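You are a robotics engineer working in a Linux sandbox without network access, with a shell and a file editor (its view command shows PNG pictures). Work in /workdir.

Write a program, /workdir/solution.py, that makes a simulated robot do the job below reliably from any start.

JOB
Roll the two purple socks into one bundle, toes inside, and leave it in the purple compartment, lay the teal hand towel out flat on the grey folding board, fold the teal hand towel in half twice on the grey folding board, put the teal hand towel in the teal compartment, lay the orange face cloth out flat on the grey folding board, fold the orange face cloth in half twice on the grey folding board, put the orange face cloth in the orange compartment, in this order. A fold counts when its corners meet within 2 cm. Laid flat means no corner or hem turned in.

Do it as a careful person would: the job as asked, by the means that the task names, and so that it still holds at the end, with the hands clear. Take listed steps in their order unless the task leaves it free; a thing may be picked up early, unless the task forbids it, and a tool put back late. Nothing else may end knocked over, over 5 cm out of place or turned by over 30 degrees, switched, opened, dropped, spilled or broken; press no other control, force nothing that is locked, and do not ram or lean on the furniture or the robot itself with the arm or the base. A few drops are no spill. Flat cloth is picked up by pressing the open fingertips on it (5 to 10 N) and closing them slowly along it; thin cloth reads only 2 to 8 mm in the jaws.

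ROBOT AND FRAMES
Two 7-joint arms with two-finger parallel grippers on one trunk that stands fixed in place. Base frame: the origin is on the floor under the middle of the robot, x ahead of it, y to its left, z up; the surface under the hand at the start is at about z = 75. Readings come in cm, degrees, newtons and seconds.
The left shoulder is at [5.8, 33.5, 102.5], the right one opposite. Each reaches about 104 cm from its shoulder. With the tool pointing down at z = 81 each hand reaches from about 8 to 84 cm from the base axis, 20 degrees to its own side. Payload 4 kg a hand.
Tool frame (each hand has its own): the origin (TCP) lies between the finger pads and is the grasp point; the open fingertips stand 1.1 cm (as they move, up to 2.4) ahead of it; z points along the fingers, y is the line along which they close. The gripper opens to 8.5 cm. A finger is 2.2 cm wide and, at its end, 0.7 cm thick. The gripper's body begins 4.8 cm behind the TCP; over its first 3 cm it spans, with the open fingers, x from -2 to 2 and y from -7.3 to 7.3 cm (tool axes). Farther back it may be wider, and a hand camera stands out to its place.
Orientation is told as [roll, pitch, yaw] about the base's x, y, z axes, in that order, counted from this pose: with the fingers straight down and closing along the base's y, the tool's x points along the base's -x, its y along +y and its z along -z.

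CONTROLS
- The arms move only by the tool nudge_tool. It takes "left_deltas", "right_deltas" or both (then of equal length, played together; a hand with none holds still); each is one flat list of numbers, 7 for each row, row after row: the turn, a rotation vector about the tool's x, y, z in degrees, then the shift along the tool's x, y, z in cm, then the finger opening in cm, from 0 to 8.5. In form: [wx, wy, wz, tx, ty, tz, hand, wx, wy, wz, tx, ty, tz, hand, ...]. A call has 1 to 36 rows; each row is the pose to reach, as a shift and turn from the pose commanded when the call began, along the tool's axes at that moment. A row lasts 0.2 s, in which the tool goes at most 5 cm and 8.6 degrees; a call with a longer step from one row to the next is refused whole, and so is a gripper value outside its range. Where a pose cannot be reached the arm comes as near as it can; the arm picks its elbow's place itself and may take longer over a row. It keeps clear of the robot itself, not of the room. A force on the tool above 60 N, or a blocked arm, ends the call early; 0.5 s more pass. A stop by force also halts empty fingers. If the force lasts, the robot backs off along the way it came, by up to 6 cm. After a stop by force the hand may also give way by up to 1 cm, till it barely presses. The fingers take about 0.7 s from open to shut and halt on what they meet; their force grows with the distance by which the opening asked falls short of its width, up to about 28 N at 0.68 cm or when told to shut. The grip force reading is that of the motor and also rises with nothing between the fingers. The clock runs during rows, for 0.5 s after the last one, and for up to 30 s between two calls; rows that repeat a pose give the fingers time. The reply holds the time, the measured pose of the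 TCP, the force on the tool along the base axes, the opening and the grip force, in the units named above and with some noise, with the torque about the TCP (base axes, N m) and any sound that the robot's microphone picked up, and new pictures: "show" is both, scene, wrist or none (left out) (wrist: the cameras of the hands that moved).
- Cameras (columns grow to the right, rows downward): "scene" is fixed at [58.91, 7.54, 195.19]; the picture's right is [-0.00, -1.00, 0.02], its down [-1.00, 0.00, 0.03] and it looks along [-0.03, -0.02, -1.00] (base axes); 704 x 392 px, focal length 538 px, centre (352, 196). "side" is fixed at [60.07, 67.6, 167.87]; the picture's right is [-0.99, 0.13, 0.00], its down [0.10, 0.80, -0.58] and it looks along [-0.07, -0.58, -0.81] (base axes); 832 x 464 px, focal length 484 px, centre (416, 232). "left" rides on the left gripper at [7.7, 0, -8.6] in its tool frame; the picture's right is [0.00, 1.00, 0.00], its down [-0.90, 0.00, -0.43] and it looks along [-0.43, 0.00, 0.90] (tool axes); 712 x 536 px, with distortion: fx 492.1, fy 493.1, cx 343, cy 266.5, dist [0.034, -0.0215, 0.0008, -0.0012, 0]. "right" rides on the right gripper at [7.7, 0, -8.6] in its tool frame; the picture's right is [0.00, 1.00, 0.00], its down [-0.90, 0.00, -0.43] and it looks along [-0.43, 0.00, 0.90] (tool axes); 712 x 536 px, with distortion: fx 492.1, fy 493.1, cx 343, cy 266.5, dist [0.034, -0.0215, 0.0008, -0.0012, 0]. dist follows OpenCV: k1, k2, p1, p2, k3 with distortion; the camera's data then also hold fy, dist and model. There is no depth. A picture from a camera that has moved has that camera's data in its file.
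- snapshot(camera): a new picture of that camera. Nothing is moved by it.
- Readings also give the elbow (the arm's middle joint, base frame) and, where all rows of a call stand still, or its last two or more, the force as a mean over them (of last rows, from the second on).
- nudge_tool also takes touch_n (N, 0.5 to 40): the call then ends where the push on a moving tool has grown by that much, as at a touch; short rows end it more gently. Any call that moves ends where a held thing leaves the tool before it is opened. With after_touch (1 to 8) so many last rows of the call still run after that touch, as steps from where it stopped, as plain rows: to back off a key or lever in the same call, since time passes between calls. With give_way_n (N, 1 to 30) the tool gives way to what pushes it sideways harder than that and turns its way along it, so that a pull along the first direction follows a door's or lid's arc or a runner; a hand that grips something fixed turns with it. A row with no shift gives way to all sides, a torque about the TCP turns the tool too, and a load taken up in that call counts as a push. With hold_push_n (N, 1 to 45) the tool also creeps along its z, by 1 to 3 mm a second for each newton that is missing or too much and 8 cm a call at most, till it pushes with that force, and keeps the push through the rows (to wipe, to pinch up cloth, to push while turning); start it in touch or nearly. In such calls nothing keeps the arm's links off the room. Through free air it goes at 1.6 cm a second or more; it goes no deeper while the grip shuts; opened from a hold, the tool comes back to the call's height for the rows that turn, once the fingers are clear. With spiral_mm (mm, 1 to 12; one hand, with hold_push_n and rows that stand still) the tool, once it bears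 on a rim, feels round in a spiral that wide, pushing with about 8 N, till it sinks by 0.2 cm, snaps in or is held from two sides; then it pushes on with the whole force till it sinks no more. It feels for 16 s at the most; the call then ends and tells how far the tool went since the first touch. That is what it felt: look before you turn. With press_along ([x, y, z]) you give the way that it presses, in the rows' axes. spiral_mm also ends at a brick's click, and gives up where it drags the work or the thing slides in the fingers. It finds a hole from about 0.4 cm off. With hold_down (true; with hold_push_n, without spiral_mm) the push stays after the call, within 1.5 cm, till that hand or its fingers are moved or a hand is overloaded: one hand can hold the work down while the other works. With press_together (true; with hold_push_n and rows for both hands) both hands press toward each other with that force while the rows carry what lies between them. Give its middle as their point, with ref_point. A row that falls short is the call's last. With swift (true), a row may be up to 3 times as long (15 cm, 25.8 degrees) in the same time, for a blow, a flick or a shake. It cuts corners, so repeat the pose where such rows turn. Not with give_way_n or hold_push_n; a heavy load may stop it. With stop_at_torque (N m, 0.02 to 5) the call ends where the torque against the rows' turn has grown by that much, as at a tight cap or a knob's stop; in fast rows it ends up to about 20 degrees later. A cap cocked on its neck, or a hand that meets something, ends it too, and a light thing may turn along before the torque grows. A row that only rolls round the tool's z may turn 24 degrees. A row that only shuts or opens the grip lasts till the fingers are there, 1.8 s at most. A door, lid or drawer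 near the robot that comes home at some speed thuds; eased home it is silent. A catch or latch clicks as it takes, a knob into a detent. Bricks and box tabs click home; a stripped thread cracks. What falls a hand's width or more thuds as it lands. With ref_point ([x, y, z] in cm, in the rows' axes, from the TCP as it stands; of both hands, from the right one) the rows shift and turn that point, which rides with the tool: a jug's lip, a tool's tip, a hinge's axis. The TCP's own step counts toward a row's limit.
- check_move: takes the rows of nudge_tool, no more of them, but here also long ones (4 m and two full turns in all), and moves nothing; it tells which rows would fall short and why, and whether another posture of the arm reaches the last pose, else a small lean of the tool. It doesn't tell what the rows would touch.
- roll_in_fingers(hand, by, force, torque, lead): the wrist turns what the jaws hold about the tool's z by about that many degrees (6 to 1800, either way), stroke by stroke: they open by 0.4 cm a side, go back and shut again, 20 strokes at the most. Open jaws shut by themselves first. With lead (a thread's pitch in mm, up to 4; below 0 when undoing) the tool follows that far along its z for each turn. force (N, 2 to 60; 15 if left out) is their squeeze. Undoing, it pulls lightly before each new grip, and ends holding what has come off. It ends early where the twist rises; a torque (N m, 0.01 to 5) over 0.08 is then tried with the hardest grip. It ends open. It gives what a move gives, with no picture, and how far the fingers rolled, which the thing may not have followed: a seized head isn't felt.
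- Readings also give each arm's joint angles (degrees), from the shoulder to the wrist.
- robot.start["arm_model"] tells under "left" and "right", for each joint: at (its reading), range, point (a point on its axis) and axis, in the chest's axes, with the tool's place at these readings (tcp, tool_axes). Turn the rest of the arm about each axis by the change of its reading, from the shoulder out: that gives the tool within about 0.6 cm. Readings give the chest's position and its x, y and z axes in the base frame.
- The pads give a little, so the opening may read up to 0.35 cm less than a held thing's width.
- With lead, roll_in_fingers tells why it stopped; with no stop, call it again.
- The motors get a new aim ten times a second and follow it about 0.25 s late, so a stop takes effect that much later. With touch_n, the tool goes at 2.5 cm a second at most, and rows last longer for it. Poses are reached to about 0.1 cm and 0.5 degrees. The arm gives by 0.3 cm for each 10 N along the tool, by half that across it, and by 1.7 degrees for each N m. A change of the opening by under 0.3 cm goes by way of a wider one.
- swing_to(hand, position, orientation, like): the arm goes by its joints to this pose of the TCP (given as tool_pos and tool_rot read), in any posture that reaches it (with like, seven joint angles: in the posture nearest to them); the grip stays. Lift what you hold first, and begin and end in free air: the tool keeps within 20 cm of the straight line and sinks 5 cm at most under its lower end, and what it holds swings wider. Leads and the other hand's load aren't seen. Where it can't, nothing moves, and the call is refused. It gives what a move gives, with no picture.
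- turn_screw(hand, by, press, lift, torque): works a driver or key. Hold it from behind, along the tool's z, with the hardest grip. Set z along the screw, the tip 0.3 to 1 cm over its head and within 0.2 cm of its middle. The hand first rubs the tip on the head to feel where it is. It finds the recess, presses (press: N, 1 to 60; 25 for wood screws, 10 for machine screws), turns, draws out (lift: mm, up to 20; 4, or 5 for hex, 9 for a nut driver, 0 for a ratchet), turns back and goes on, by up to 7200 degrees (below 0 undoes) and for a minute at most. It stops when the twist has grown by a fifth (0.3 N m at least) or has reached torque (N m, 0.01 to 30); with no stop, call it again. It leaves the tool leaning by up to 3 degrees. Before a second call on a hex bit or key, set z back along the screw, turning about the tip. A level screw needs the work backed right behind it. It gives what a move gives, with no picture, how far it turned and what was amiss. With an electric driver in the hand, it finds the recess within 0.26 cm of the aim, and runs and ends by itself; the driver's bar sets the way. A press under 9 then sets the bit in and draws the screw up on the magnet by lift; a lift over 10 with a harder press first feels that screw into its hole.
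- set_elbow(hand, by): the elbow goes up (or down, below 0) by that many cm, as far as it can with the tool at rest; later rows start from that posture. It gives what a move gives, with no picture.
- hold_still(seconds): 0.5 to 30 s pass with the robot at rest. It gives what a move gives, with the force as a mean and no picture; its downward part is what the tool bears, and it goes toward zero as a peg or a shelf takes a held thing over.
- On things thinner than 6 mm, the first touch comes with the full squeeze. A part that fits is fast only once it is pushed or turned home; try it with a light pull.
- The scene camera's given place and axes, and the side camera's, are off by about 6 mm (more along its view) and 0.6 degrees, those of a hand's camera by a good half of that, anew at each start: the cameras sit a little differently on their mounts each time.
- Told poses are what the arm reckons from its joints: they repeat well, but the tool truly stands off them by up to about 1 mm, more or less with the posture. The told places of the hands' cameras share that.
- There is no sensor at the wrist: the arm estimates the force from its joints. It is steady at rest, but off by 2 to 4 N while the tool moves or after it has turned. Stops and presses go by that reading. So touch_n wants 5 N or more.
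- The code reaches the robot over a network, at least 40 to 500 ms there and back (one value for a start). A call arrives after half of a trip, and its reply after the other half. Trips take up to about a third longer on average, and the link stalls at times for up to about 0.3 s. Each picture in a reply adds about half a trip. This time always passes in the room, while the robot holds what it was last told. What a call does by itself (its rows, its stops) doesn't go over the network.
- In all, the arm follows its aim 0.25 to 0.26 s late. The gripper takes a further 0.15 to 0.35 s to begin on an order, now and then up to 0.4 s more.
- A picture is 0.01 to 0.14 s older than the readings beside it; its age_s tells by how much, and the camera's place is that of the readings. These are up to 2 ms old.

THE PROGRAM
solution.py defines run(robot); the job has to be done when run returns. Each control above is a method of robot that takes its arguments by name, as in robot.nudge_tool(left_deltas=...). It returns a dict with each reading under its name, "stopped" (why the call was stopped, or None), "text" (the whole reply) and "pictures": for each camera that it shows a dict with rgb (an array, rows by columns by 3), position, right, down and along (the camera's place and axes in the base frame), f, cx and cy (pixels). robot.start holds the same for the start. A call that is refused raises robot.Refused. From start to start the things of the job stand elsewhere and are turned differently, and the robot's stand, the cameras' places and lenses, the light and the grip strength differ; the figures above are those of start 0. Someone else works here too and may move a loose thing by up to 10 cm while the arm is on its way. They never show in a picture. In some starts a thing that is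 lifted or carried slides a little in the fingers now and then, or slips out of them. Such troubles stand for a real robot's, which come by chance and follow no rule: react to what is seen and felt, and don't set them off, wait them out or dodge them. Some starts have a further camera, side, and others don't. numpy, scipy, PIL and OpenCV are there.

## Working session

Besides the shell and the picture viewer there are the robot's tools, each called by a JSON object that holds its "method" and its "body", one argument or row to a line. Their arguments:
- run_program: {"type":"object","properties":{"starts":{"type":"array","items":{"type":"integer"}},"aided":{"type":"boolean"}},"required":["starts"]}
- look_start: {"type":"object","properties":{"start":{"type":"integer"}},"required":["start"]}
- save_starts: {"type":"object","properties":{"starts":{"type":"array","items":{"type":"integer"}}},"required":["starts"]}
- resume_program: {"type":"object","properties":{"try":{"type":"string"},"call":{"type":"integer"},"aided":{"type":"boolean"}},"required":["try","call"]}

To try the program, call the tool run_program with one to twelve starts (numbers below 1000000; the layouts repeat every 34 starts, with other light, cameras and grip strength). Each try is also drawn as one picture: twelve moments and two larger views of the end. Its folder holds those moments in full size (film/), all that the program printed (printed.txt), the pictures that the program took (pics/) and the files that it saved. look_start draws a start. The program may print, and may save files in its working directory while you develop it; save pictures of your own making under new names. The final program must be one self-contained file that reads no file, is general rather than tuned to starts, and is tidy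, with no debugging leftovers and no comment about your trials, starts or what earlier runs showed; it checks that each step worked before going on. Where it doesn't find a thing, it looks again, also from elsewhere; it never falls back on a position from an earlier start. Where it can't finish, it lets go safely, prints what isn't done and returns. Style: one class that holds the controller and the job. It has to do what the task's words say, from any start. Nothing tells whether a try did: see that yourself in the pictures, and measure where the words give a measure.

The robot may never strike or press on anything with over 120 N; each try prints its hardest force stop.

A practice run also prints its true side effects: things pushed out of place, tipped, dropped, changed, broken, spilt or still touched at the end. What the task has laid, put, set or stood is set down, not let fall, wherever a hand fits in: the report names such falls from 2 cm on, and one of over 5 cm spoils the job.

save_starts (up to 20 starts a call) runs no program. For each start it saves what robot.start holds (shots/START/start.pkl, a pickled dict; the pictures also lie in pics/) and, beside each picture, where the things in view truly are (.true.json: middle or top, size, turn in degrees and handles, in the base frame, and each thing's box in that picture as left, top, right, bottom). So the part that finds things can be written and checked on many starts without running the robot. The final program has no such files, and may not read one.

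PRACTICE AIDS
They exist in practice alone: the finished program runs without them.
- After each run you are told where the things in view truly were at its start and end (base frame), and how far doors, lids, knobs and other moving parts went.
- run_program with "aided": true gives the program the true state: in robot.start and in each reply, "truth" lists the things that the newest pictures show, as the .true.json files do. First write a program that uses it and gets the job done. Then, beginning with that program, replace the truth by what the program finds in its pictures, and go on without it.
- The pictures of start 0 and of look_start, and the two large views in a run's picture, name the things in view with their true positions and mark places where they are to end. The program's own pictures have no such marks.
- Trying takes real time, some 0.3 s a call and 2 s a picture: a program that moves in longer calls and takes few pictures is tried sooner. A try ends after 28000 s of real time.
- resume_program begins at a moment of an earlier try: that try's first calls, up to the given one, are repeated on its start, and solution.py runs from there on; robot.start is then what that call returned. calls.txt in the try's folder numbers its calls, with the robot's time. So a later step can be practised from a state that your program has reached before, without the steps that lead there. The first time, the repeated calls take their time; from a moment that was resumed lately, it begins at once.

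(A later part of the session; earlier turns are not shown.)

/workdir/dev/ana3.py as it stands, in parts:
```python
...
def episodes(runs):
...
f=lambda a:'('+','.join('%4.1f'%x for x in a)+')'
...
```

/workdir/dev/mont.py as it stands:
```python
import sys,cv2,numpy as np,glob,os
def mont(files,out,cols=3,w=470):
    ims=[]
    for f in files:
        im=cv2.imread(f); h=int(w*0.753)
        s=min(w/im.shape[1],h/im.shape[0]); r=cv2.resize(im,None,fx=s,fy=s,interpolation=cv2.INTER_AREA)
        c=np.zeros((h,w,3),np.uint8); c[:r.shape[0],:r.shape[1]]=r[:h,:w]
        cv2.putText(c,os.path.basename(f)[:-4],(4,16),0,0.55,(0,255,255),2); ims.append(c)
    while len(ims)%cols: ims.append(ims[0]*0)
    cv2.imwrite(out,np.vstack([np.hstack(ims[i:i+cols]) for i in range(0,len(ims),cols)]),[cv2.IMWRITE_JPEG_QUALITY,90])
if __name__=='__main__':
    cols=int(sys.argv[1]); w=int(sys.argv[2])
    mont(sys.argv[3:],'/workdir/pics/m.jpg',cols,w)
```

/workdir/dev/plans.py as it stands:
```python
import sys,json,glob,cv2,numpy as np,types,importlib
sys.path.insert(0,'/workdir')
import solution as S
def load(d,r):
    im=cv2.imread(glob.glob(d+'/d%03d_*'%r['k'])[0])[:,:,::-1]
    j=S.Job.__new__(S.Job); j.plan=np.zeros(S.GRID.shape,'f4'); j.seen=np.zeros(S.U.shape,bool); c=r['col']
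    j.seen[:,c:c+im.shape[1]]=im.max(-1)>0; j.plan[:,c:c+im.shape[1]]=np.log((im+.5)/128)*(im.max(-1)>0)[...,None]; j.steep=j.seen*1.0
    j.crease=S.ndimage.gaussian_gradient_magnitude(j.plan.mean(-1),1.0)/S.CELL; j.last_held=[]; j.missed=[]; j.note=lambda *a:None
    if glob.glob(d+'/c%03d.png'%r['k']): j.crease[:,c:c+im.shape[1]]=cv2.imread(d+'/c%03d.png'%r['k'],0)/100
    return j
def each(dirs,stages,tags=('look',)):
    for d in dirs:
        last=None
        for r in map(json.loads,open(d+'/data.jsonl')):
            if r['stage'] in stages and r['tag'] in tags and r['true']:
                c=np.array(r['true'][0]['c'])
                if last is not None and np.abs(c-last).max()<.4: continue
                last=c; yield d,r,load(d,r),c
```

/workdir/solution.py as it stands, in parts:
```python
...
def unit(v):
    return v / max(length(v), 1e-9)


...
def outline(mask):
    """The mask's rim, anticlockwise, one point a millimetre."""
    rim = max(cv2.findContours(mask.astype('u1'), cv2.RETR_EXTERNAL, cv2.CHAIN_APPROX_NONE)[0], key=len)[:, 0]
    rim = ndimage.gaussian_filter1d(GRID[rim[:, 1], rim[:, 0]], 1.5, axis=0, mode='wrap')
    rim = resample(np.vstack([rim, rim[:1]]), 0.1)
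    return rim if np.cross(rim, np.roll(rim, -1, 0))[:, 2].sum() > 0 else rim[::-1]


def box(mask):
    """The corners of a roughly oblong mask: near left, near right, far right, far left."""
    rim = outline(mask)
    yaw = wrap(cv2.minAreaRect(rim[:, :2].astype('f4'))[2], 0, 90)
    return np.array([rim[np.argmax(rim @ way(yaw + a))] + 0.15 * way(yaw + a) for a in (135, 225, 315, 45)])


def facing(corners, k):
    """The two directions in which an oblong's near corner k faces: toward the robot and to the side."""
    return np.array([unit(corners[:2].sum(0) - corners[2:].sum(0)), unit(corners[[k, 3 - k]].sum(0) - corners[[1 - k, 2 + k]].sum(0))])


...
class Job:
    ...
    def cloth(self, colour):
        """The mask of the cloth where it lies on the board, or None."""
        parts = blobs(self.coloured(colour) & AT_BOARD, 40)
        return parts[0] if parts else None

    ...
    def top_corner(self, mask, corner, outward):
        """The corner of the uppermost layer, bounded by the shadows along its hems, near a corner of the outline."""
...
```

View /workdir/pics/m.jpg

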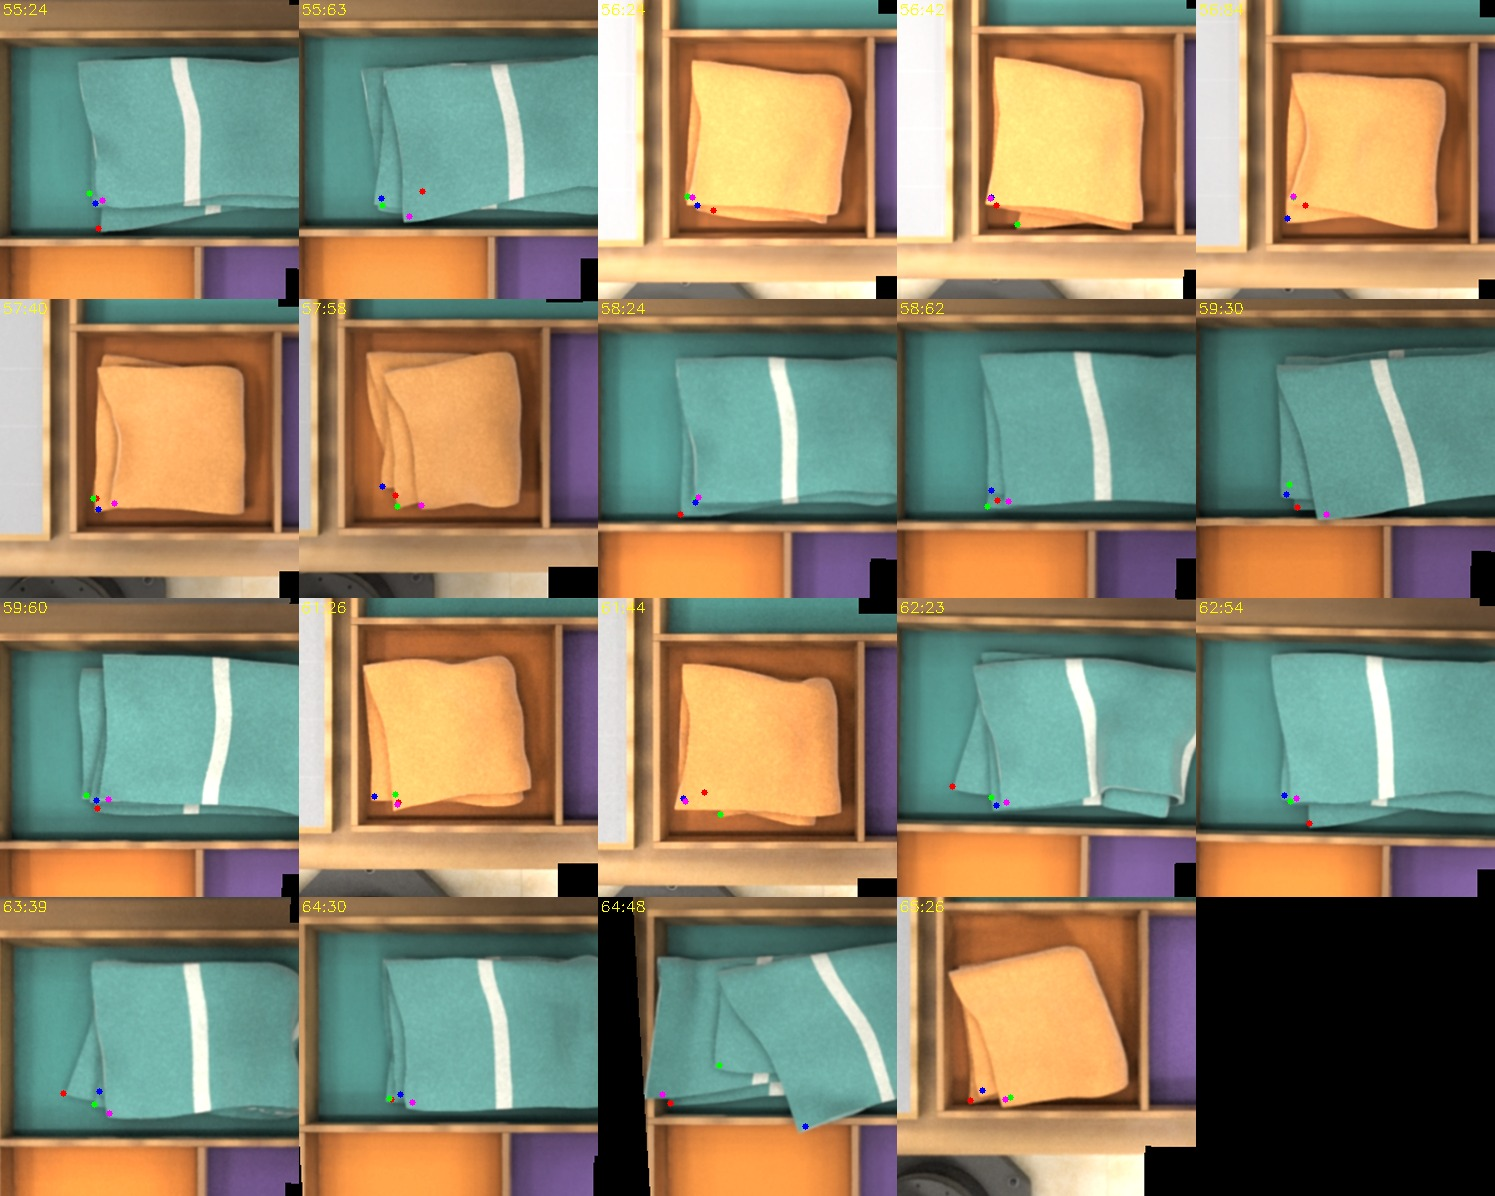

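```bash
cd /workdir/dev; cat > t_end.py <<'EOF'
import sys,json,glob,numpy as np
np.set_printoptions(precision=1,suppress=True,linewidth=200)
files=[]
for d in sorted(glob.glob('../runs/012_start*')):
    R=[json.loads(l) for l in open(d+'/data.jsonl')]; W=None
    for r in R:
        if r['tag']=='before': W=r['W']
        if r['stage']=='stow' and W and W['kind'] in('end','A') and r['tag'] in('pinched','hanging','put') :
            c=np.array(r['true'][0]['c']); t=np.array(r['tips']['left'])
            print(d[-2:],W['kind'],W['depth'],r['tag'],r['k'],t,(c-t).tolist().__repr__()[:0],' '.join(str(x) for x in c-t),r['opening']['left'])
n=0
for d in sorted(glob.glob('../runs/012_start*')):
    for r in map(json.loads,open(d+'/data.jsonl')):
        if r['tag']=='pinched' and r['stage'] in('f1','f2') and n<12:
            n+=1; c=np.array(r['true'][0]['c']); t=np.array(r['tips']['left']); k=np.argsort(np.linalg.norm(c-t,axis=1))[:1 if r['stage']=='f1' else 2]
            print(d[-2:],r['stage'],r['k'],t,c[k]-t if len(k)==1 else (c[k]-t).ravel(),r['opening']['left'])
EOF
python t_end.py; ls ../runs/012_start59 | grep -E "stow.*left" | tail -12;  ls ../runs/012_start61 | grep -E "stow.*left"; ls ../runs/012_start58 | grep -E "stow.*left"| tail -8
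```

```text
57 A 4.4 pinched 47 [-10.1   7.7   0.7]  [-2.7  3.8  2.5] [-2.2  4.  -0. ] [-2.6  3.6 -0.4] [-2.2  2.1  2.9] 1.85
57 A 4.4 hanging 49 [-6.2  2.3 15.8]  [-2.4  3.9  2.6] [-2.2  3.7 -2. ] [-2.8  2.9 -1.9] [-2.2  2.1  3. ] 1.36
57 A 4.4 put 51 [-9.8  8.4  1. ]  [-2.4  3.9  2.6] [-1.2  4.6 -0.6] [-1.   2.7 -0.8] [-2.2  2.2  2.9] 1.36
58 A 3.2 pinched 69 [-11.1  16.8  -0.1]  [-2.3  2.4  1.3] [-1.5  0.6  0.3] [-1.4  0.5  4. ] [-0.7  1.3  2.8] 1.6
58 A 3.2 hanging 71 [-5.   8.2 22.6]  [-2.4  2.4  1.3] [-1.5  1.   0.5] [-1.1  0.7  4.1] [-0.8  1.2  2.6] 1.01
58 A 3.2 put 73 [-10.9  16.5   0.7]  [-2.2  2.7  1.4] [-0.9  0.7 -0.7] [-0.9  0.9  4.1] [-0.6  1.4  2.6] 0.97
59 end 4.4 pinched 67 [-11.4  14.7   1.3]  [-1.5  0.1  2.3] [-0.6 -0.2  2.1] [-2.6 -0.6 -0.2] [-1.4  0.3 -0.4] 1.01
59 end 4.4 hanging 69 [-11.4   5.   19.5]  [-1.5 -0.1  2.4] [-0.6 -0.3  2.1] [-2.8 -0.4 -0.5] [-1.4  0.4 -0.3] 0.91
59 end 4.4 put 71 [-11.2  14.4   1.9]  [-1.6  0.1  2.4] [-0.6 -0.3  2.1] [-2.1  1.6 -0.7] [-1.3  0.5 -0.4] 0.91
61 end 3.2 pinched 33 [-13.1   7.7   1.3]  [-3.6 -0.8 -1. ] [-3.4 -0.3  1.8] [-2.6 -0.1  1. ] [-2.3  1.2 -0.3] 0.61
61 end 3.2 hanging 35 [-11.4   1.1  15.1]  [ -5.2   5.7 -14.7] [-3.6 -0.7  1.6] [-2.5 -0.2  1. ] [ -4.    7.9 -14. ] 0.57
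61 end 3.2 put 37 [-13.8   6.5   1.9]  [-2.9  0.9 -1.5] [-3.7 -0.   1.5] [-2.6  0.2  0.9] [-1.2  2.5 -0.3] 0.57
64 A 3.2 pinched 37 [-11.7  17.3   0.2]  [-1.7  2.6  3.1] [-1.2  1.9  0.1] [-1.5  0.8  0.5] [-0.9 -0.   4.9] 1.52
64 A 3.2 hanging 39 [-4.5 10.  22.2]  [-1.6  2.6  3. ] [-1.4  1.6  0.1] [-1.5  0.7  0.6] [-0.9  0.   4.9] 1.12
64 A 3.2 put 41 [-11.6  16.1   0.6]  [-0.7  3.1  2.9] [-0.9  2.   0.1] [-1.3  1.2  0.6] [-0.8  0.3  4.9] 1.12
55 f1 9 [ 7.8 17.8  0.5] [[0.  1.3 1. ]] 0.28
55 f2 15 [-12.7 -16.9   0.5] [-1.8 -0.5 -0.  -2.2  0.2  2.1] 0.69
55 f1 49 [ 7.5 16.2  0.8] [[-0.   1.   0.6]] 0.48
55 f2 53 [-15.4 -17.4   0.9] [-2.3 -0.3  0.4 -2.8  0.1  2.2] 0.76
56 f1 9 [7.6 5.1 0.6] [[ 0.2  1.3 -0.5]] 0.32
56 f2 15 [-11.9 -12.3   0.6] [-2.2 -0.6  1.3 -2.6 -1.4  0.2] 1.12
56 f1 70 [ 4.2 10.1  0.4] [[-0.   1.7  1.7]] 0.28
56 f2 75 [-12.9 -10.3   0.5] [-1.1 -0.5  1.4 -2.9  0.6  2.7] 0.69
57 f1 25 [7.  9.3 0.6] [[0.2 1.2 2.1]] 0.32
57 f2 30 [-11.4  -8.1   0.5] [-2.4 -1.8  1.8 -4.7  0.4  3. ] 0.67
57 f1 80 [ 6.9 11.2  0.5] [[-0.1  1.5  0.4]] 0.27
57 f2 85 [-9.2 -8.1  0.5] [-2.4 -2.6  0.8 -3.7 -1.3  1.6] 1.2
d067_stowpinched_left.jpg
d069_stowhanging_left.jpg
d071_stowput_left.jpg
d033_stowpinched_left.jpg
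d035_stowhanging_left.jpg
d037_stowput_left.jpg
d031_stowpinched_left.jpg
d033_stowhanging_left.jpg
d035_stowput_left.jpg
d069_stowpinched_left.jpg
d071_stowhanging_left.jpg
d073_stowput_left.jpg
```

```bash
cd /workdir/runs; python ../dev/mont.py 3 500 012_start59/d067* 012_start59/d069* 012_start59/d071* 012_start57/d047* 012_start57/d049* 012_start57/d051* 012_start58/d069* 012_start58/d071* 012_start58/d073*
```

```text
(no output)
```

View /workdir/pics/m.jpg

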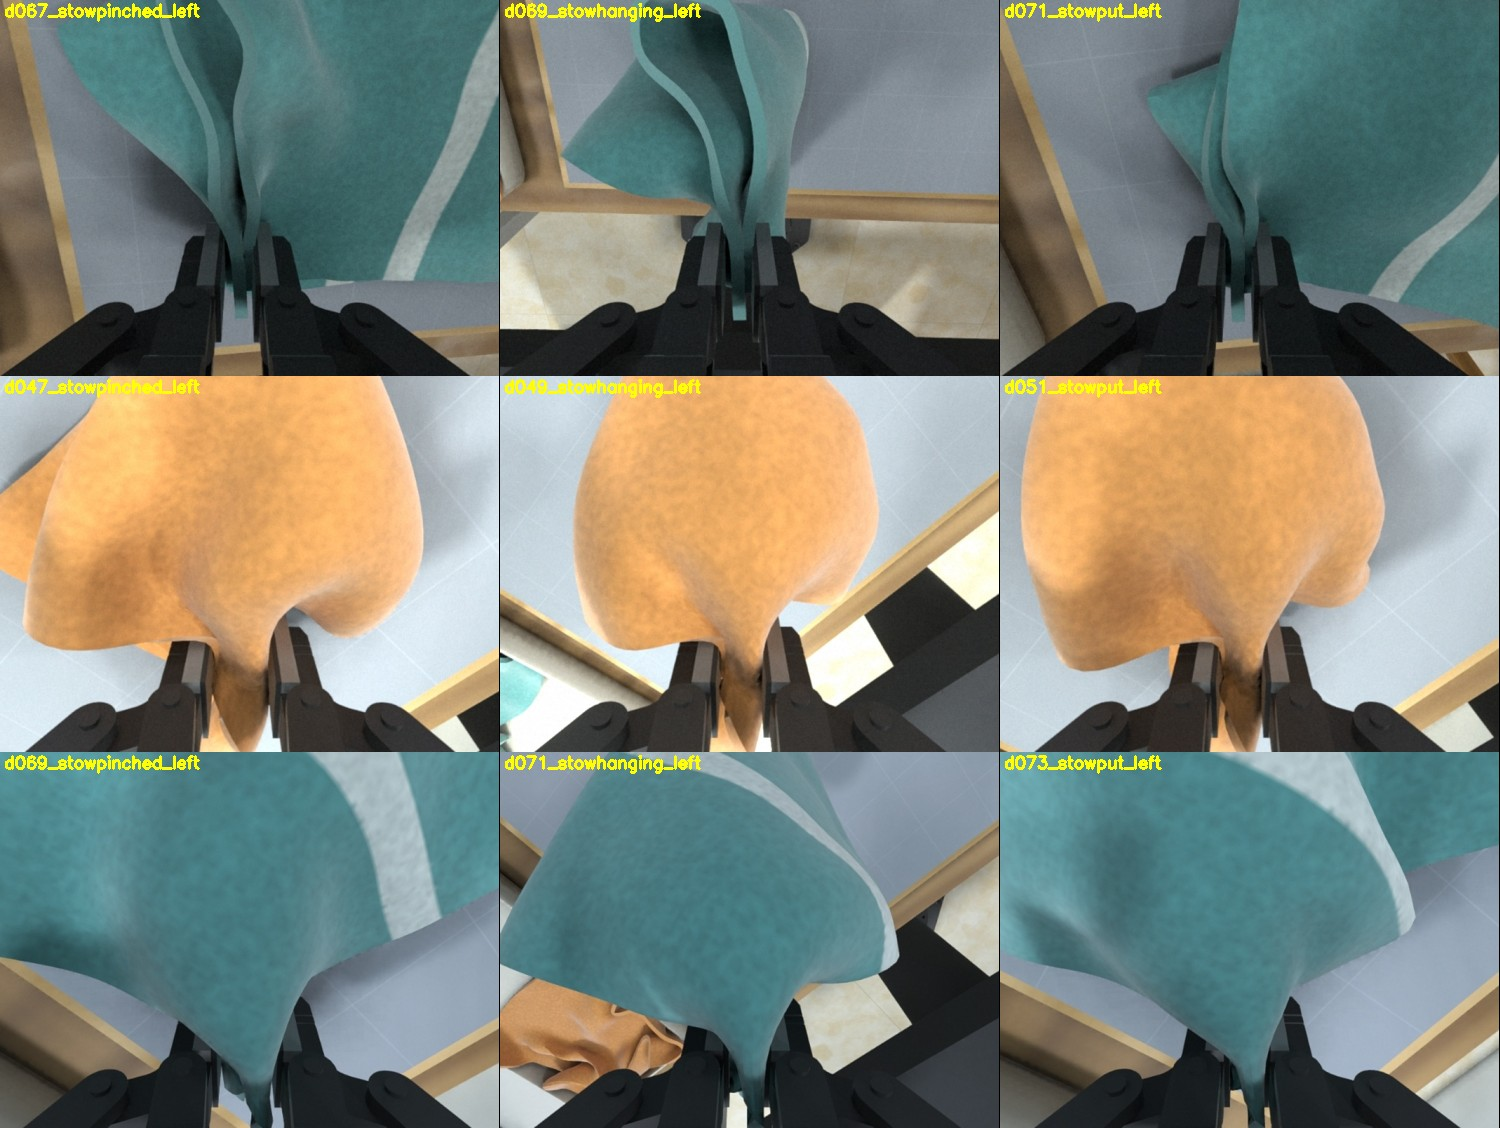

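```bash
cd /workdir/dev; cat t_corner3.py ana3.py; python ana6.py f1 012 | cut -c1-200 | awk '{$1=$2=$3="";print}' | cut -c1-170
```

```text
from plans import *
from solution import *
T,Fa=[],[]
for d,r,job,c in each(sorted(glob.glob('/workdir/runs/007_start*')),('flat',)):
    m=job.cloth(r['what'])
    if m is None or r['true'][0]['open']>.8: continue
    im=np.clip(np.exp(job.plan)*150,0,255).astype('u1')[:,:,::-1]; rim=outline(m)
    for k in job.corners(rim):
        if k['merit']<.25: continue
        p=k['place']; dist=np.linalg.norm(c[:,:2]-p[:2],axis=1).min(); x,y=(64-p[1])*10,(24-p[0])*10
        w=k['inward']; a=np.degrees(np.arctan2(-w[0],-w[1]))
        M=cv2.getRotationMatrix2D((x,y),a-90,1.8); M[:,2]+=np.array([70-x,30-y]); o=cv2.warpAffine(im,M,(140,130),flags=cv2.INTER_CUBIC)
        cv2.putText(o,'%.1f %.1f'%(k['merit'],dist),(2,10),0,.35,(0,255,255),1); (T if dist<1.6 else Fa).append(o)
print(len(T),len(Fa)); T=T[::2][:42]; Fa=Fa[:42]
def grid(L):
    while len(L)%14: L.append(L[0]*0)
    return np.vstack([np.hstack(L[i:i+14]) for i in range(0,len(L),14)])
cv2.imwrite('/workdir/pics/m.jpg',np.vstack([grid(T),np.zeros((20,1960,3),'u1'),grid(Fa)]),[1,90])
import sys,json,glob,numpy as np
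np.set_printoptions(precision=1,suppress=True,linewidth=220,sign=' ')
def episodes(runs):
    for d in sorted(sum([glob.glob('/workdir/runs/%s_start*'%r) for r in runs],[])):
        R=[r for r in map(json.loads,open(d+'/data.jsonl')) if len(r['true'])==1]
        for i,r in enumerate(R):
            if r['stage']=='f1' and R[i-1]['stage']=='flat':
                c=np.array(R[i-1]['true'][0]['c']); o=[np.argmax(c[:,:2]@w) for w in ((-1,-1),(1,-1),(1,1),(-1,1))]
                E=[R[i-1]]
                for x in R[i:]:
                    if x['stage'] in('flat','fetch'): break
                    E.append(x)
                for x in E: x['c']=np.array(x['true'][0]['c'])[o]
                yield d,E
def spread(c): return np.linalg.norm(c[:,None,:2]-c[None,:,:2],axis=-1).max()
f=lambda a:'('+','.join('%4.1f'%x for x in a)+')'
if __name__=='__main__':
  for d,E in episodes(sys.argv[2:]):
    P=E[0]['P']; name=d[-2:]+E[0]['what'][0]+'%03d'%E[0]['k']; T=[x for x in E if x['stage']==sys.argv[1]]
    if not T: continue
    if sys.argv[1]=='f1':
        print(name,'open',E[0]['true'][0]['open'],'lead',P['lead'],'push',P['push'],' | '.join(('L'+f((x['c'][2]-x['c'][3])[:2])+' R'+f((x['c'][1]-x['c'][0])[:2])) if x['tag']=='look' else 'S '+' '.join(h[0]+f(v[1][:2]) for h,v in x['strokes'].items()) for x in T if x['tag'] in('look','stroke')))
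    if sys.argv[1]=='f2':
        b=E[E.index(T[0])-1]['c']; g=[x for x in T if x['tag']=='pinched']; p=[x for x in T if x['tag']=='put']
        if not p: print(name,'no put'); continue
        print(name,*[P['second'][k] for k in('depth','short','aside')],'o%.1f'%g[-1]['opening']['left'],'L'+f((b[2]-b[3])[:2]),'R'+f((b[1]-b[0])[:2]),'p%d s%d'%(P['push'],P['spot']),' | '.join(''.join(f((x['c'][j]-b[0])[:2]) for j in range(4)) if x['tag']=='at' else 'S'+f(list(x['strokes'].values())[0][1][:2]) for x in T if x['tag'] in('at','stroke')))
    if sys.argv[1]=='stow':
        b=E[E.index(T[0])-1]['c']; g=[x for x in T if x['tag']=='pinched']; p=[x for x in T if x['tag']=='put']
        if not p: print(name,'no put'); continue
        print(name,P['stow']['depth'],P['stow']['open'],'o%.1f %.1f'%(g[-1]['opening']['right'],p[-1]['opening']['right']),'before',''.join(f((b[j]-np.array(g[-1]['tips']['right']))[:2]) for j in range(4)),'%.1f'%spread(b),'put %.1f'%spread(p[-1]['c']),'after',''.join(f((T[-1]['c'][j]-np.array(p[-1]['tips']['right']))[:2]) for j in range(4)),'%.1f'%spread(T[-1]['c']))
   58t008l t10 o0.25 0.25 z2.4 end(-0.3, 1.8, 1.1) base moved(-0.1,-0.1) err ( 2.1, 1.2) ( 0.0, 0.0) p2 s3.5
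   58t008r t10 o0.40 0.40 z1.6 end(-2.6,-1.3, 1.9) base moved(-0.3, 0.0) err (-0.4, 1.0) (-0.4, 1.0) p2 s3.5
   58t046l t12 o0.51 0.47 z2.5 end(-2.4, 1.6, 1.1) base moved( 0.0, 0.1) err (-0.1, 0.7) (-0.1, 0.8) p4 s3.5
   58t046r t12 o0.44 0.40 z2.1 end(-2.9,-1.1, 2.2) base moved( 0.2,-0.1) err (-1.0, 1.3) (-0.0, 0.9) p4 s3.5
   59t045l t13 o0.36 0.31 z1.8 end(-1.5, 1.3, 1.9) base moved( 0.1, 0.2) err ( 0.5, 0.4) p4 s3.5
   59t045r t14 o0.60 0.55 z1.9 end(-2.9,-1.6, 2.2) base moved(-0.1,-0.2) err (-0.6, 0.9) p4 s3.5
   55t007l t13 o0.28 0.28 z2.3 end(-0.4, 1.7, 1.1) base moved(-0.1, 0.0) err ( 1.6, 0.8) ( 1.6, 0.9) ( 1.5, 0.8) p4 s1.7
   55t007r t24 o0.60 0.37 z2.6 end(-2.4,-1.4, 1.5) base moved(-0.5,-0.2) err (-0.1, 0.9) (-0.1, 0.9) (-0.1, 0.9) p4 s1.7
   56o068l t24 o0.28 0.28 z4.0 end(-2.6, 1.3, 0.6) base moved(-0.1, 0.0) err (-0.2, 1.3) (-0.2, 1.3) p2 s3.5
   56o068r t25 o0.64 0.56 z2.2 end(-2.9,-1.8, 2.3) base moved(-0.4,-0.3) err (-1.0, 0.4) (-0.5, 0.4) p2 s3.5
   57o078l t25 o0.27 0.23 z2.9 end(-2.3, 0.7, 1.1) base moved(-0.3,-0.2) err ( 0.2, 0.6) ( 0.2, 0.6) p4 s1.7
   57o078r t24 o0.36 0.32 z3.0 end(-2.8,-1.7, 0.8) base moved( 0.5,-0.4) err (-0.9, 0.3) (-0.4, 0.1) p4 s1.7
   64t013l t11 o0.36 0.28 z2.0 end(-1.4, 2.2, 1.0) base moved(-0.4, 0.4) err ( 0.9, 1.4) ( 0.1, 0.8) p2 s3.5
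   64t013r t12 o0.72 0.60 z2.8 end(-1.9,-1.4, 1.2) base moved(-0.1, 0.0) err ( 0.2, 1.3) ( 0.2, 1.3) p2 s3.5
   55t047l t 2 o0.48 0.37 z2.0 end(-2.0, 1.7, 1.1) base moved(-0.2, 0.0) err ( 0.2, 1.0) p4 s3.5
   55t047r t 4 o0.69 0.64 z1.5 end(-2.3,-1.6, 2.3) base moved( 0.0, 0.0) err ( 0.2, 0.8) p4 s3.5
   62t038l t 3 o0.55 0.27 z2.9 end(-1.4, 1.4, 1.3) base moved( 0.0, 0.0) err ( 0.9, 0.5) ( 0.3, 0.7) p2 s3.5
   62t038r t 4 o0.51 0.51 z1.2 end(-3.0,-1.4, 1.9) base moved(-0.1,-0.1) err (-0.8, 1.0) ( 0.2, 0.9) p2 s3.5
   63t022l t 3 o0.23 0.23 z2.5 end(-0.5, 1.2, 1.1) base moved(-0.6,-0.2) err ( 2.1, 0.5) ( 1.1, 0.1) ( 0.7, 0.3) p2 s1.7
   63t022r t 3 o0.40 0.36 z2.5 end(-1.0,-1.1, 1.3) base moved(-0.3, 0.0) err ( 1.0, 0.8) ( 0.3, 1.1) ( 0.3, 1.1) p2 s1.7
   56o007l t 2 o0.32 0.28 z1.7 end(-3.4, 1.7, 1.4) base moved( 0.4, 0.4) err (-1.6, 0.3) (-1.2, 0.3) (-0.4,-0.1) p2 s3.5
   56o007r t 4 o0.80 0.60 z1.5 end(-3.8,-1.3, 1.7) base moved(-0.6,-0.2) err (-1.6, 0.8) (-1.4, 1.0) ( 0.5, 0.0) p2 s3.5
   57o023l t 3 o0.32 0.27 z4.0 end(-2.3, 1.5, 0.9) base moved( 0.2, 0.2) err (-0.2, 0.6) (-0.2, 0.6) p2 s1.7
   57o023r t 3 o0.80 0.27 z2.5 end(-3.9,-0.8, 1.6) base moved(-0.6,-0.2) err (-1.4, 1.4) (-0.9, 0.8) p2 s1.7
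   65o010l t 4 o0.52 0.28 z2.4 end(-2.7, 1.4, 1.8) base moved(-0.6, 0.4) err (-0.3, 0.8) p4 s3.5
   65o010r t 2 o0.48 0.48 z1.8 end(-2.2,-1.1, 2.3) base moved( 0.0, 0.0) err (-0.2, 1.4) p4 s3.5
   59t013l t 3 o0.60 0.31 z2.6 end(-2.5, 1.4, 0.9) base moved(-0.2, 0.0) err (-0.0, 0.8) (-0.0, 0.8) p2 s3.5
   59t013r t 3 o0.41 0.41 z1.1 end(-2.8,-1.1, 2.5) base moved( 0.0, 0.0) err (-0.6, 1.4) ( 0.3, 0.4) p2 s3.5
   62t007l t 3 o0.23 0.23 z2.4 end(-0.8, 1.2, 1.0) base moved(-0.1, 0.0) err ( 1.4, 0.4) ( 0.4, 0.3) p2 s3.5
   62t007r t 3 o0.51 0.51 z1.1 end(-2.2,-1.5, 2.5) base moved( 0.0, 0.0) err (-0.4, 1.0) (-0.4, 1.0) p2 s3.5
   58t081l t 3 o0.65 0.40 z3.1 end(-1.1, 1.3, 0.8) base moved(-0.1,-0.1) err ( 0.9, 0.7) ( 0.6, 0.1) ( 0.6, 0.1) p4 s3.5
   58t081r t 3 o0.29 0.25 z2.1 end(-0.8,-1.3, 1.6) base moved(-0.1, 0.0) err ( 1.4, 1.0) ( 1.3, 0.9) ( 0.3, 0.9) p4 s3.5
   60t072l t 4 o0.28 0.24 z2.5 end(-1.1, 2.0,-0.0) base moved(-0.1, 0.0) err ( 1.7, 0.7) ( 1.7, 0.7) ( 1.7, 0.7) p2 s3.5
   60t072r t 3 o0.52 0.52 z2.1 end(-3.9,-2.0, 0.4) base moved( 0.1,-0.1) err (-1.1, 0.5) (-1.0, 0.4) (-1.0, 0.4) p2 s3.5
   61o009l t 6 o0.53 0.49 z1.6 end(-2.8, 0.7, 1.5) base moved( 0.1, 0.1) err (-0.6, 0.3) (-0.3,-0.2) p2 s1.7
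   61o009r t 1 o0.57 0.53 z2.4 end(-3.1,-2.2, 1.1) base moved( 0.8,-0.5) err (-2.2, 1.2) (-0.5, 0.4) p2 s1.7
```

```bash
cd /workdir/dev; cat plans.py t_top2.py; python crop3.py 012 f2look 110 1.35 5 0 25
```

```text
import sys,json,glob,cv2,numpy as np,types,importlib
sys.path.insert(0,'/workdir')
import solution as S
def load(d,r):
    im=cv2.imread(glob.glob(d+'/d%03d_*'%r['k'])[0])[:,:,::-1]
    j=S.Job.__new__(S.Job); j.plan=np.zeros(S.GRID.shape,'f4'); j.seen=np.zeros(S.U.shape,bool); c=r['col']
    j.seen[:,c:c+im.shape[1]]=im.max(-1)>0; j.plan[:,c:c+im.shape[1]]=np.log((im+.5)/128)*(im.max(-1)>0)[...,None]; j.steep=j.seen*1.0
    j.crease=S.ndimage.gaussian_gradient_magnitude(j.plan.mean(-1),1.0)/S.CELL; j.last_held=[]; j.missed=[]; j.note=lambda *a:None
    if glob.glob(d+'/c%03d.png'%r['k']): j.crease[:,c:c+im.shape[1]]=cv2.imread(d+'/c%03d.png'%r['k'],0)/100
    return j
def each(dirs,stages,tags=('look',)):
    for d in dirs:
        last=None
        for r in map(json.loads,open(d+'/data.jsonl')):
            if r['stage'] in stages and r['tag'] in tags and r['true']:
                c=np.array(r['true'][0]['c'])
                if last is not None and np.abs(c-last).max()<.4: continue
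                last=c; yield d,r,load(d,r),c
"""crops around pile corners with truth -> /tmp/top.pkl"""
from plans import *
from solution import *
from ana3 import episodes
import pickle
out=[]
for d,E in episodes(sys.argv[1:]):
    last={}
    for r in E[1:]:
        if 'col' not in r or r['tag']=='moved' or r['stage'] not in('f1','f2'): continue
        j=load(d,r); m=j.cloth(r['what']); c=r['c']
        if m is None: continue
        for side,ids in ((1,[3,2]),(-1,[0,1])) if r['stage']=='f1' else ((-1,[0,1,2,3]),):
            T=c[ids]
            if widest(T*[1,1,0])>7 or (side,r['stage']) in last and np.abs(last[side,r['stage']]-T).max()<.3: continue
            last[side,r['stage']]=T; i0,j0=cell(T.mean(0)+vec(9,9 if side<0 else 5,0)); sl=np.s_[i0:i0+140,j0:j0+140]
            out.append(dict(name=d[-2:]+r['what'][0]+'%d'%r['k']+'lr'[side<0],side=side,T=T,plan=j.plan[sl],crease=j.crease[sl],mask=m[sl],sl=sl,stage=r['stage'],est=j.top_corner(m,box(m)[int(side<0)],unit(vec(-1,side,0)))))
pickle.dump(out,open('/tmp/top.pkl','wb')); e=np.array([length((o['est']-o['T'][-1])[:2]) for o in out]); print(len(out),np.percentile(e,[50,75,90]))
26
```

View /workdir/pics/m.jpg

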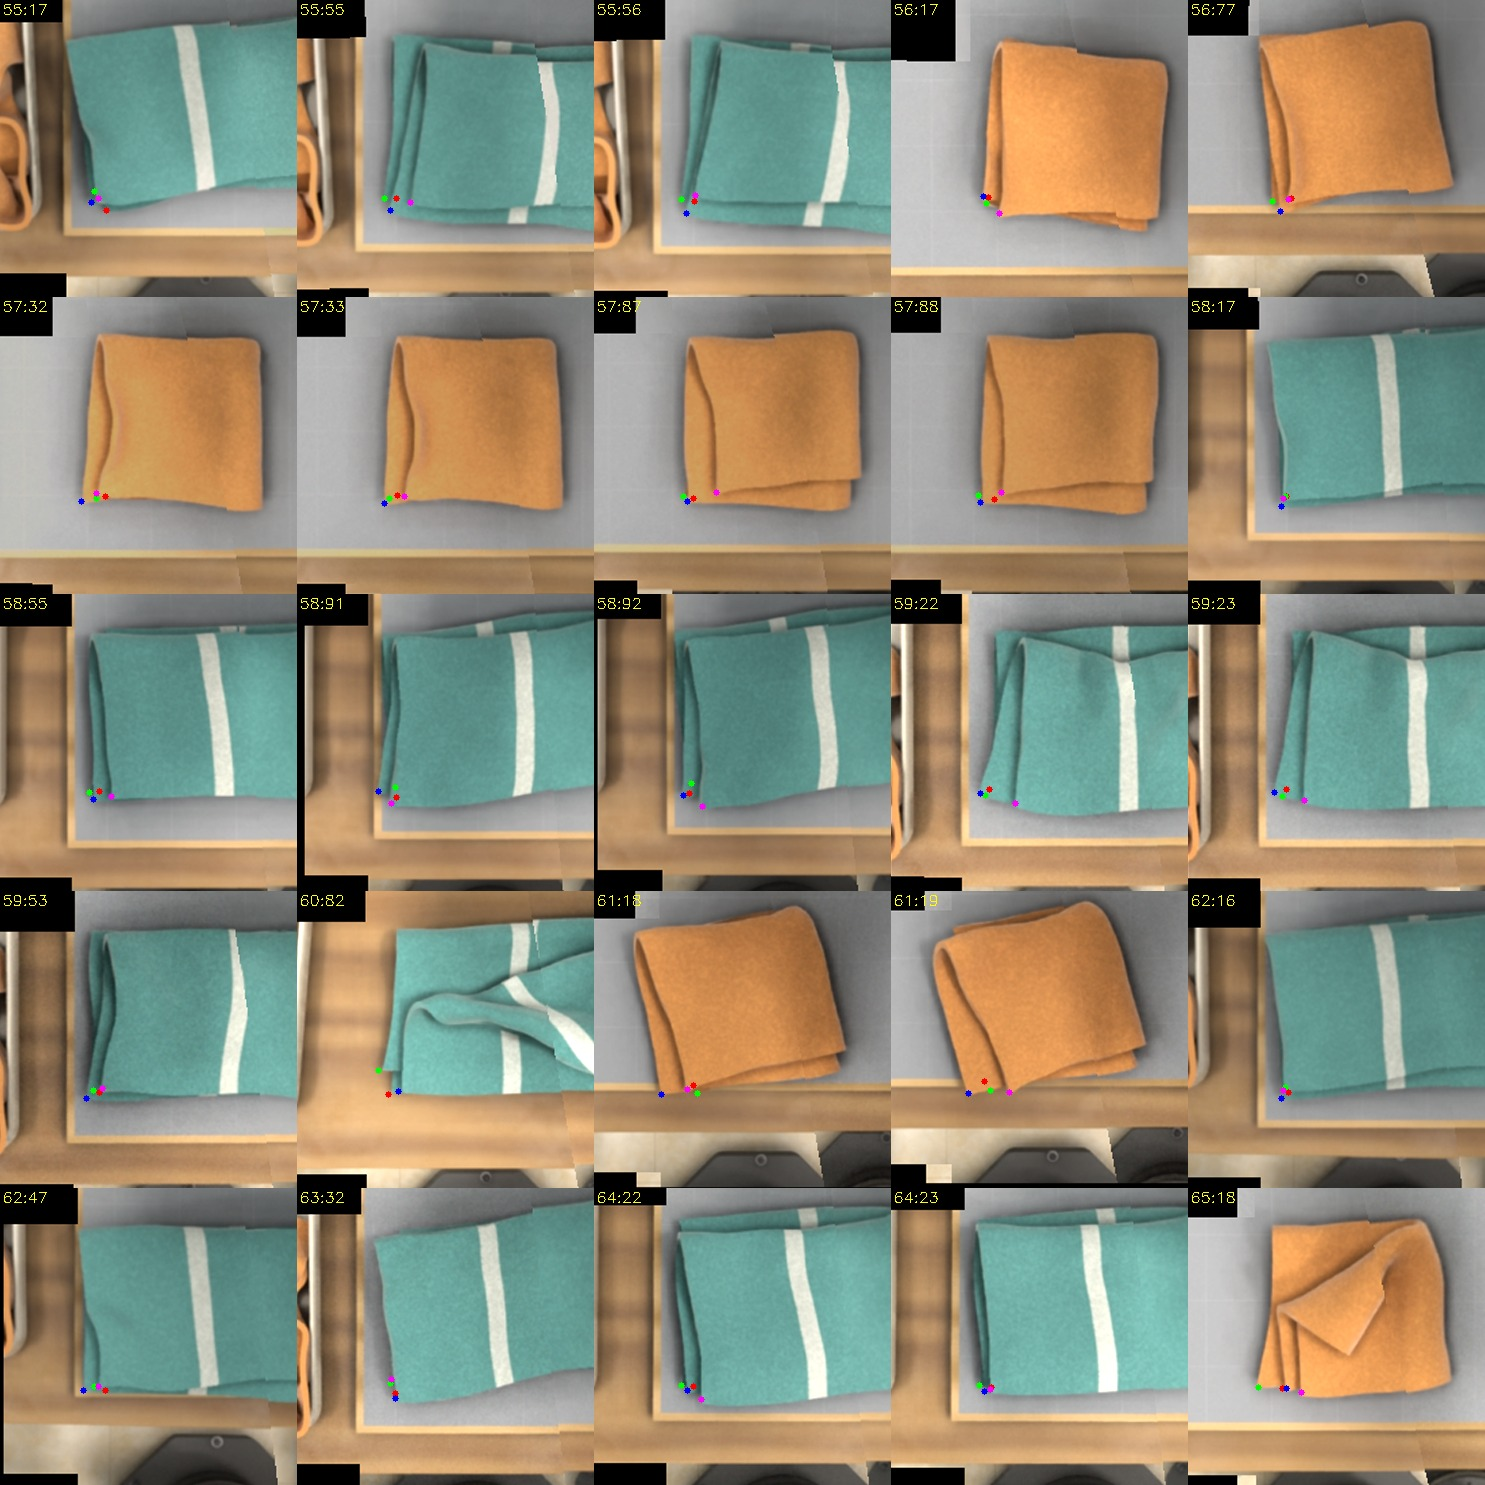

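```bash
cd /workdir/dev; cat > t_top3.py <<'EOF'
from plans import *
from solution import *
from ana3 import episodes,f
e1=[];e2=[]
for d,E in episodes(sys.argv[1:]):
    if d.endswith('60'): continue
    j=load(d,E[0]); flat=box(j.cloth(E[0]['what'])); b=E[0]['c']; name=d[-2:]+E[0]['what'][0]
    for r in E[1:]:
        if 'col' not in r or r['tag']!='look' or r['stage'] not in('f1','f2'): continue
        j=load(d,r); m=j.cloth(r['what']); c=r['c']*[1,1,0]; rim=outline(m)
        for k,ids in ((0,[3,2]),(1,[0,1])) if r['stage']=='f1' else ((0,[3,2,1,0]),):
            out=facing(flat,k); dg=unit(out.sum(0)); corner=rim[np.argmax(rim@dg)]; top=j.top_corner(m,corner,dg); T=c[ids]
            reach=[np.max(rim[np.linalg.norm(rim-corner,axis=1)<3.5]@o) for o in out]
            row=(name+'%03d'%r['k']+'lr'[k],'flat err',f(out@(flat[k]-T[0])),'top err',f(out@(top-T[-1])),'true top-base',f(out@(T[-1]-T[0])),'reach err',f(np.array(reach)-(T@out.T).max(0)),'z %.1f'%r['c'][ids[-1]][2])
            (e1 if r['stage']=='f1' else e2).append(np.r_[out@(flat[k]-T[0]),out@(top-T[-1]),np.array(reach)-(T@out.T).max(0)])
            if r['stage']=='f2' or np.abs(e1[-1]).max()>.7: print(r['stage'],*row)
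for e in e1,e2: print(len(e),np.round(np.median(e,0),2),np.round(np.percentile(np.abs(e-np.median(e,0)),[50,90],axis=0),2))
EOF
python t_top3.py 012
```

```text
f1 55t013l flat err (-1.2, 0.5) top err ( 0.0, 0.1) true top-base (-1.6, 0.9) reach err (-0.0, 0.1) z 1.2
f1 55t014l flat err (-2.0, 0.8) top err (-0.1, 0.1) true top-base (-1.5, 0.8) reach err (-0.1,-0.0) z 1.2
f2 55t017l flat err (-1.9, 0.8) top err ( 0.1, 0.2) true top-base (-0.9, 0.6) reach err (-0.0, 0.6) z 2.8
f2 55t055l flat err ( 0.0,-0.1) top err ( 0.2, 0.0) true top-base ( 0.3,-1.0) reach err ( 0.6, 0.0) z 2.3
f2 55t056l flat err ( 0.0,-0.1) top err ( 0.2, 0.0) true top-base (-0.4,-0.1) reach err ( 0.4,-0.0) z 2.4
f1 56o013l flat err ( 1.6,-1.0) top err ( 0.4, 0.2) true top-base ( 1.2, 0.2) reach err ( 0.2, 0.3) z 1.4
f1 56o013r flat err ( 2.2, 0.1) top err ( 0.3, 0.1) true top-base ( 1.5,-0.9) reach err ( 0.7, 0.5) z 3.4
f1 56o014l flat err ( 1.8,-1.1) top err ( 0.1, 0.2) true top-base ( 0.4,-0.1) reach err ( 0.3, 0.2) z 1.7
f1 56o014r flat err ( 1.8,-0.0) top err ( 0.2, 0.1) true top-base (-0.5,-0.1) reach err ( 0.4, 0.3) z 1.6
f2 56o017l flat err ( 1.8,-1.1) top err ( 0.1, 0.2) true top-base ( 1.1,-0.9) reach err ( 0.1, 0.0) z 2.5
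f2 56o077l flat err ( 0.1,-0.0) top err ( 0.3,-0.2) true top-base (-0.0, 0.2) reach err ( 0.1,-0.0) z 2.7
f1 57o028l flat err ( 0.2,-0.1) top err (-0.2,-1.2) true top-base ( 0.2, 0.6) reach err (-0.2,-0.2) z 0.9
f1 57o028r flat err (-0.2,-0.2) top err (-1.9, 0.2) true top-base ( 1.5,-1.3) reach err (-0.1, 0.4) z 1.6
f2 57o032l flat err ( 0.2,-0.1) top err ( 0.2,-0.1) true top-base (-0.1, 0.7) reach err (-0.2,-0.1) z 2.1
f2 57o033l flat err ( 0.2,-0.2) top err ( 0.2, 0.0) true top-base ( 0.0,-0.5) reach err (-0.1,-0.0) z 2.1
f1 57o084r flat err ( 0.7,-0.6) top err ( 0.3, 0.3) true top-base ( 0.4,-0.1) reach err ( 0.4, 0.1) z 0.9
f2 57o087l flat err (-0.3, 0.0) top err ( 0.1, 0.0) true top-base (-0.5,-1.7) reach err ( 0.1,-0.2) z 2.3
f2 57o088l flat err (-0.3, 0.0) top err ( 0.1,-0.2) true top-base (-0.5,-0.5) reach err ( 0.1,-0.3) z 2.3
f1 58t013r flat err ( 0.1,-0.0) top err ( 0.2,-0.1) true top-base ( 0.5,-1.0) reach err ( 0.4, 0.7) z 1.9
f1 58t014r flat err ( 0.1,-0.0) top err ( 0.2, 0.1) true top-base ( 0.5,-1.0) reach err ( 0.4, 0.8) z 1.9
f2 58t017l flat err (-0.0,-0.1) top err ( 0.1, 0.1) true top-base ( 0.1, 0.2) reach err (-0.0, 0.2) z 2.0
f2 58t055l flat err ( 0.2,-0.1) top err ( 0.1,-0.1) true top-base ( 0.4,-0.9) reach err ( 0.1,-0.1) z 2.2
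f1 58t087r flat err (-1.1, 0.2) top err ( 0.1, 0.1) true top-base (-1.3,-0.9) reach err ( 0.2, 0.1) z 1.4
f1 58t088r flat err (-1.3, 0.3) top err ( 0.1,-0.0) true top-base (-0.3,-0.9) reach err ( 0.2, 0.2) z 1.4
f2 58t091l flat err (-0.4, 0.0) top err ( 0.4, 0.1) true top-base ( 0.5, 0.4) reach err ( 0.2,-0.1) z 2.1
f2 58t092l flat err (-0.4, 0.0) top err ( 0.3,-0.1) true top-base ( 1.0,-0.9) reach err ( 0.1, 0.0) z 2.1
f1 59t018l flat err (-0.1, 0.1) top err ( 0.3,-1.0) true top-base (-0.0, 0.8) reach err ( 0.5, 0.0) z 0.9
f1 59t019l flat err (-0.1, 0.1) top err ( 0.6,-1.0) true top-base (-0.0, 0.8) reach err ( 0.5,-0.1) z 1.0
f2 59t022l flat err (-0.1, 0.0) top err ( 0.6, 0.0) true top-base ( 1.1,-1.9) reach err ( 0.4, 0.0) z 2.0
f2 59t023l flat err (-0.1, 0.0) top err ( 0.5, 0.1) true top-base ( 0.8,-1.3) reach err ( 0.5,-0.1) z 2.0
f1 59t050r flat err ( 0.1,-0.3) top err (-0.1,-1.0) true top-base ( 0.6,-0.9) reach err ( 0.3, 0.1) z 2.2
f2 59t053l flat err ( 0.3,-0.1) top err ( 0.1, 0.0) true top-base (-0.3,-0.2) reach err ( 0.1,-0.1) z 2.8
f1 61o014r flat err ( 0.8,-0.8) top err ( 0.4, 0.2) true top-base ( 2.0,-1.6) reach err ( 0.1,-0.1) z 1.1
f1 61o015r flat err ( 1.3,-1.0) top err ( 0.1, 0.2) true top-base ( 0.4,-0.5) reach err ( 0.2,-0.1) z 1.3
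f2 61o018l flat err ( 0.1,-0.2) top err (-0.0, 0.1) true top-base ( 0.2, 0.6) reach err (-0.2,-0.0) z 2.1
f2 61o019l flat err ( 0.1,-0.2) top err (-0.0, 0.1) true top-base ( 1.1,-1.6) reach err (-0.1, 0.4) z 2.3
f1 62t012r flat err ( 0.4,-0.1) top err (-1.0, 0.1) true top-base ( 0.4,-1.0) reach err ( 0.4, 0.5) z 2.5
f1 62t013r flat err ( 0.4,-0.1) top err (-1.0, 0.1) true top-base ( 0.4,-1.0) reach err ( 0.4, 0.5) z 2.5
f2 62t016l flat err (-0.1,-0.2) top err (-0.0,-0.1) true top-base (-0.2, 0.4) reach err (-0.0, 0.1) z 2.1
f2 62t047l flat err (-0.1,-0.0) top err (-0.1,-0.1) true top-base (-0.3, 0.5) reach err (-0.0,-0.0) z 1.9
f1 63t027r flat err ( 0.2, 0.4) top err ( 0.1, 0.1) true top-base (-1.0,-0.8) reach err ( 0.4, 1.0) z 1.3
f1 63t028l flat err (-0.9, 0.4) top err ( 0.1,-0.2) true top-base (-1.1, 0.1) reach err ( 0.0,-0.1) z 1.2
f1 63t028r flat err (-0.0, 0.3) top err ( 0.1, 0.1) true top-base (-0.2,-1.1) reach err ( 0.3, 0.9) z 1.3
f1 63t029l flat err (-1.0, 0.4) top err ( 0.1,-0.2) true top-base (-0.7, 0.3) reach err (-0.1,-0.0) z 1.1
f1 63t029r flat err (-0.0, 0.3) top err ( 0.1, 0.1) true top-base (-0.2,-1.1) reach err ( 0.3, 0.9) z 1.3
f2 63t032l flat err (-1.0, 0.4) top err ( 0.3, 0.1) true top-base ( 0.4,-0.0) reach err ( 0.2,-0.1) z 1.4
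f1 64t019l flat err (-0.7, 0.2) top err ( 0.4, 0.1) true top-base (-0.2, 0.8) reach err ( 0.2,-0.0) z 1.2
f2 64t022l flat err (-0.7, 0.2) top err ( 0.4, 0.1) true top-base ( 1.0,-0.6) reach err ( 0.6,-0.1) z 1.8
f2 64t023l flat err (-0.7, 0.2) top err ( 0.4,-0.1) true top-base ( 0.2, 0.1) reach err ( 0.5,-0.1) z 2.0
f1 65o015l flat err ( 0.0,-0.3) top err (-3.1,-1.3) true top-base ( 0.2, 0.8) reach err ( 0.0, 0.1) z 1.8
f2 65o018l flat err (-0.1,-0.5) top err ( 0.4, 0.1) true top-base ( 0.4,-1.4) reach err ( 0.2, 0.0) z 2.1
f2 65o019l flat err (-0.1,-0.5) top err (-4.0,-0.5) true top-base ( 0.5,-1.3) reach err ( 0.2, 0.0) z 2.1
70 [ 0.1 -0.1  0.1  0.1  0.2  0.1] [[ 0.2  0.1  0.1  0.1  0.2  0.1]
 [ 1.2  0.5  0.4  0.4  0.3  0.4]]
25 [-0.1 -0.1  0.2  0.   0.1 -0. ] [[ 0.2  0.1  0.2  0.1  0.1  0.1]
 [ 0.8  0.4  0.3  0.2  0.4  0.2]]
```

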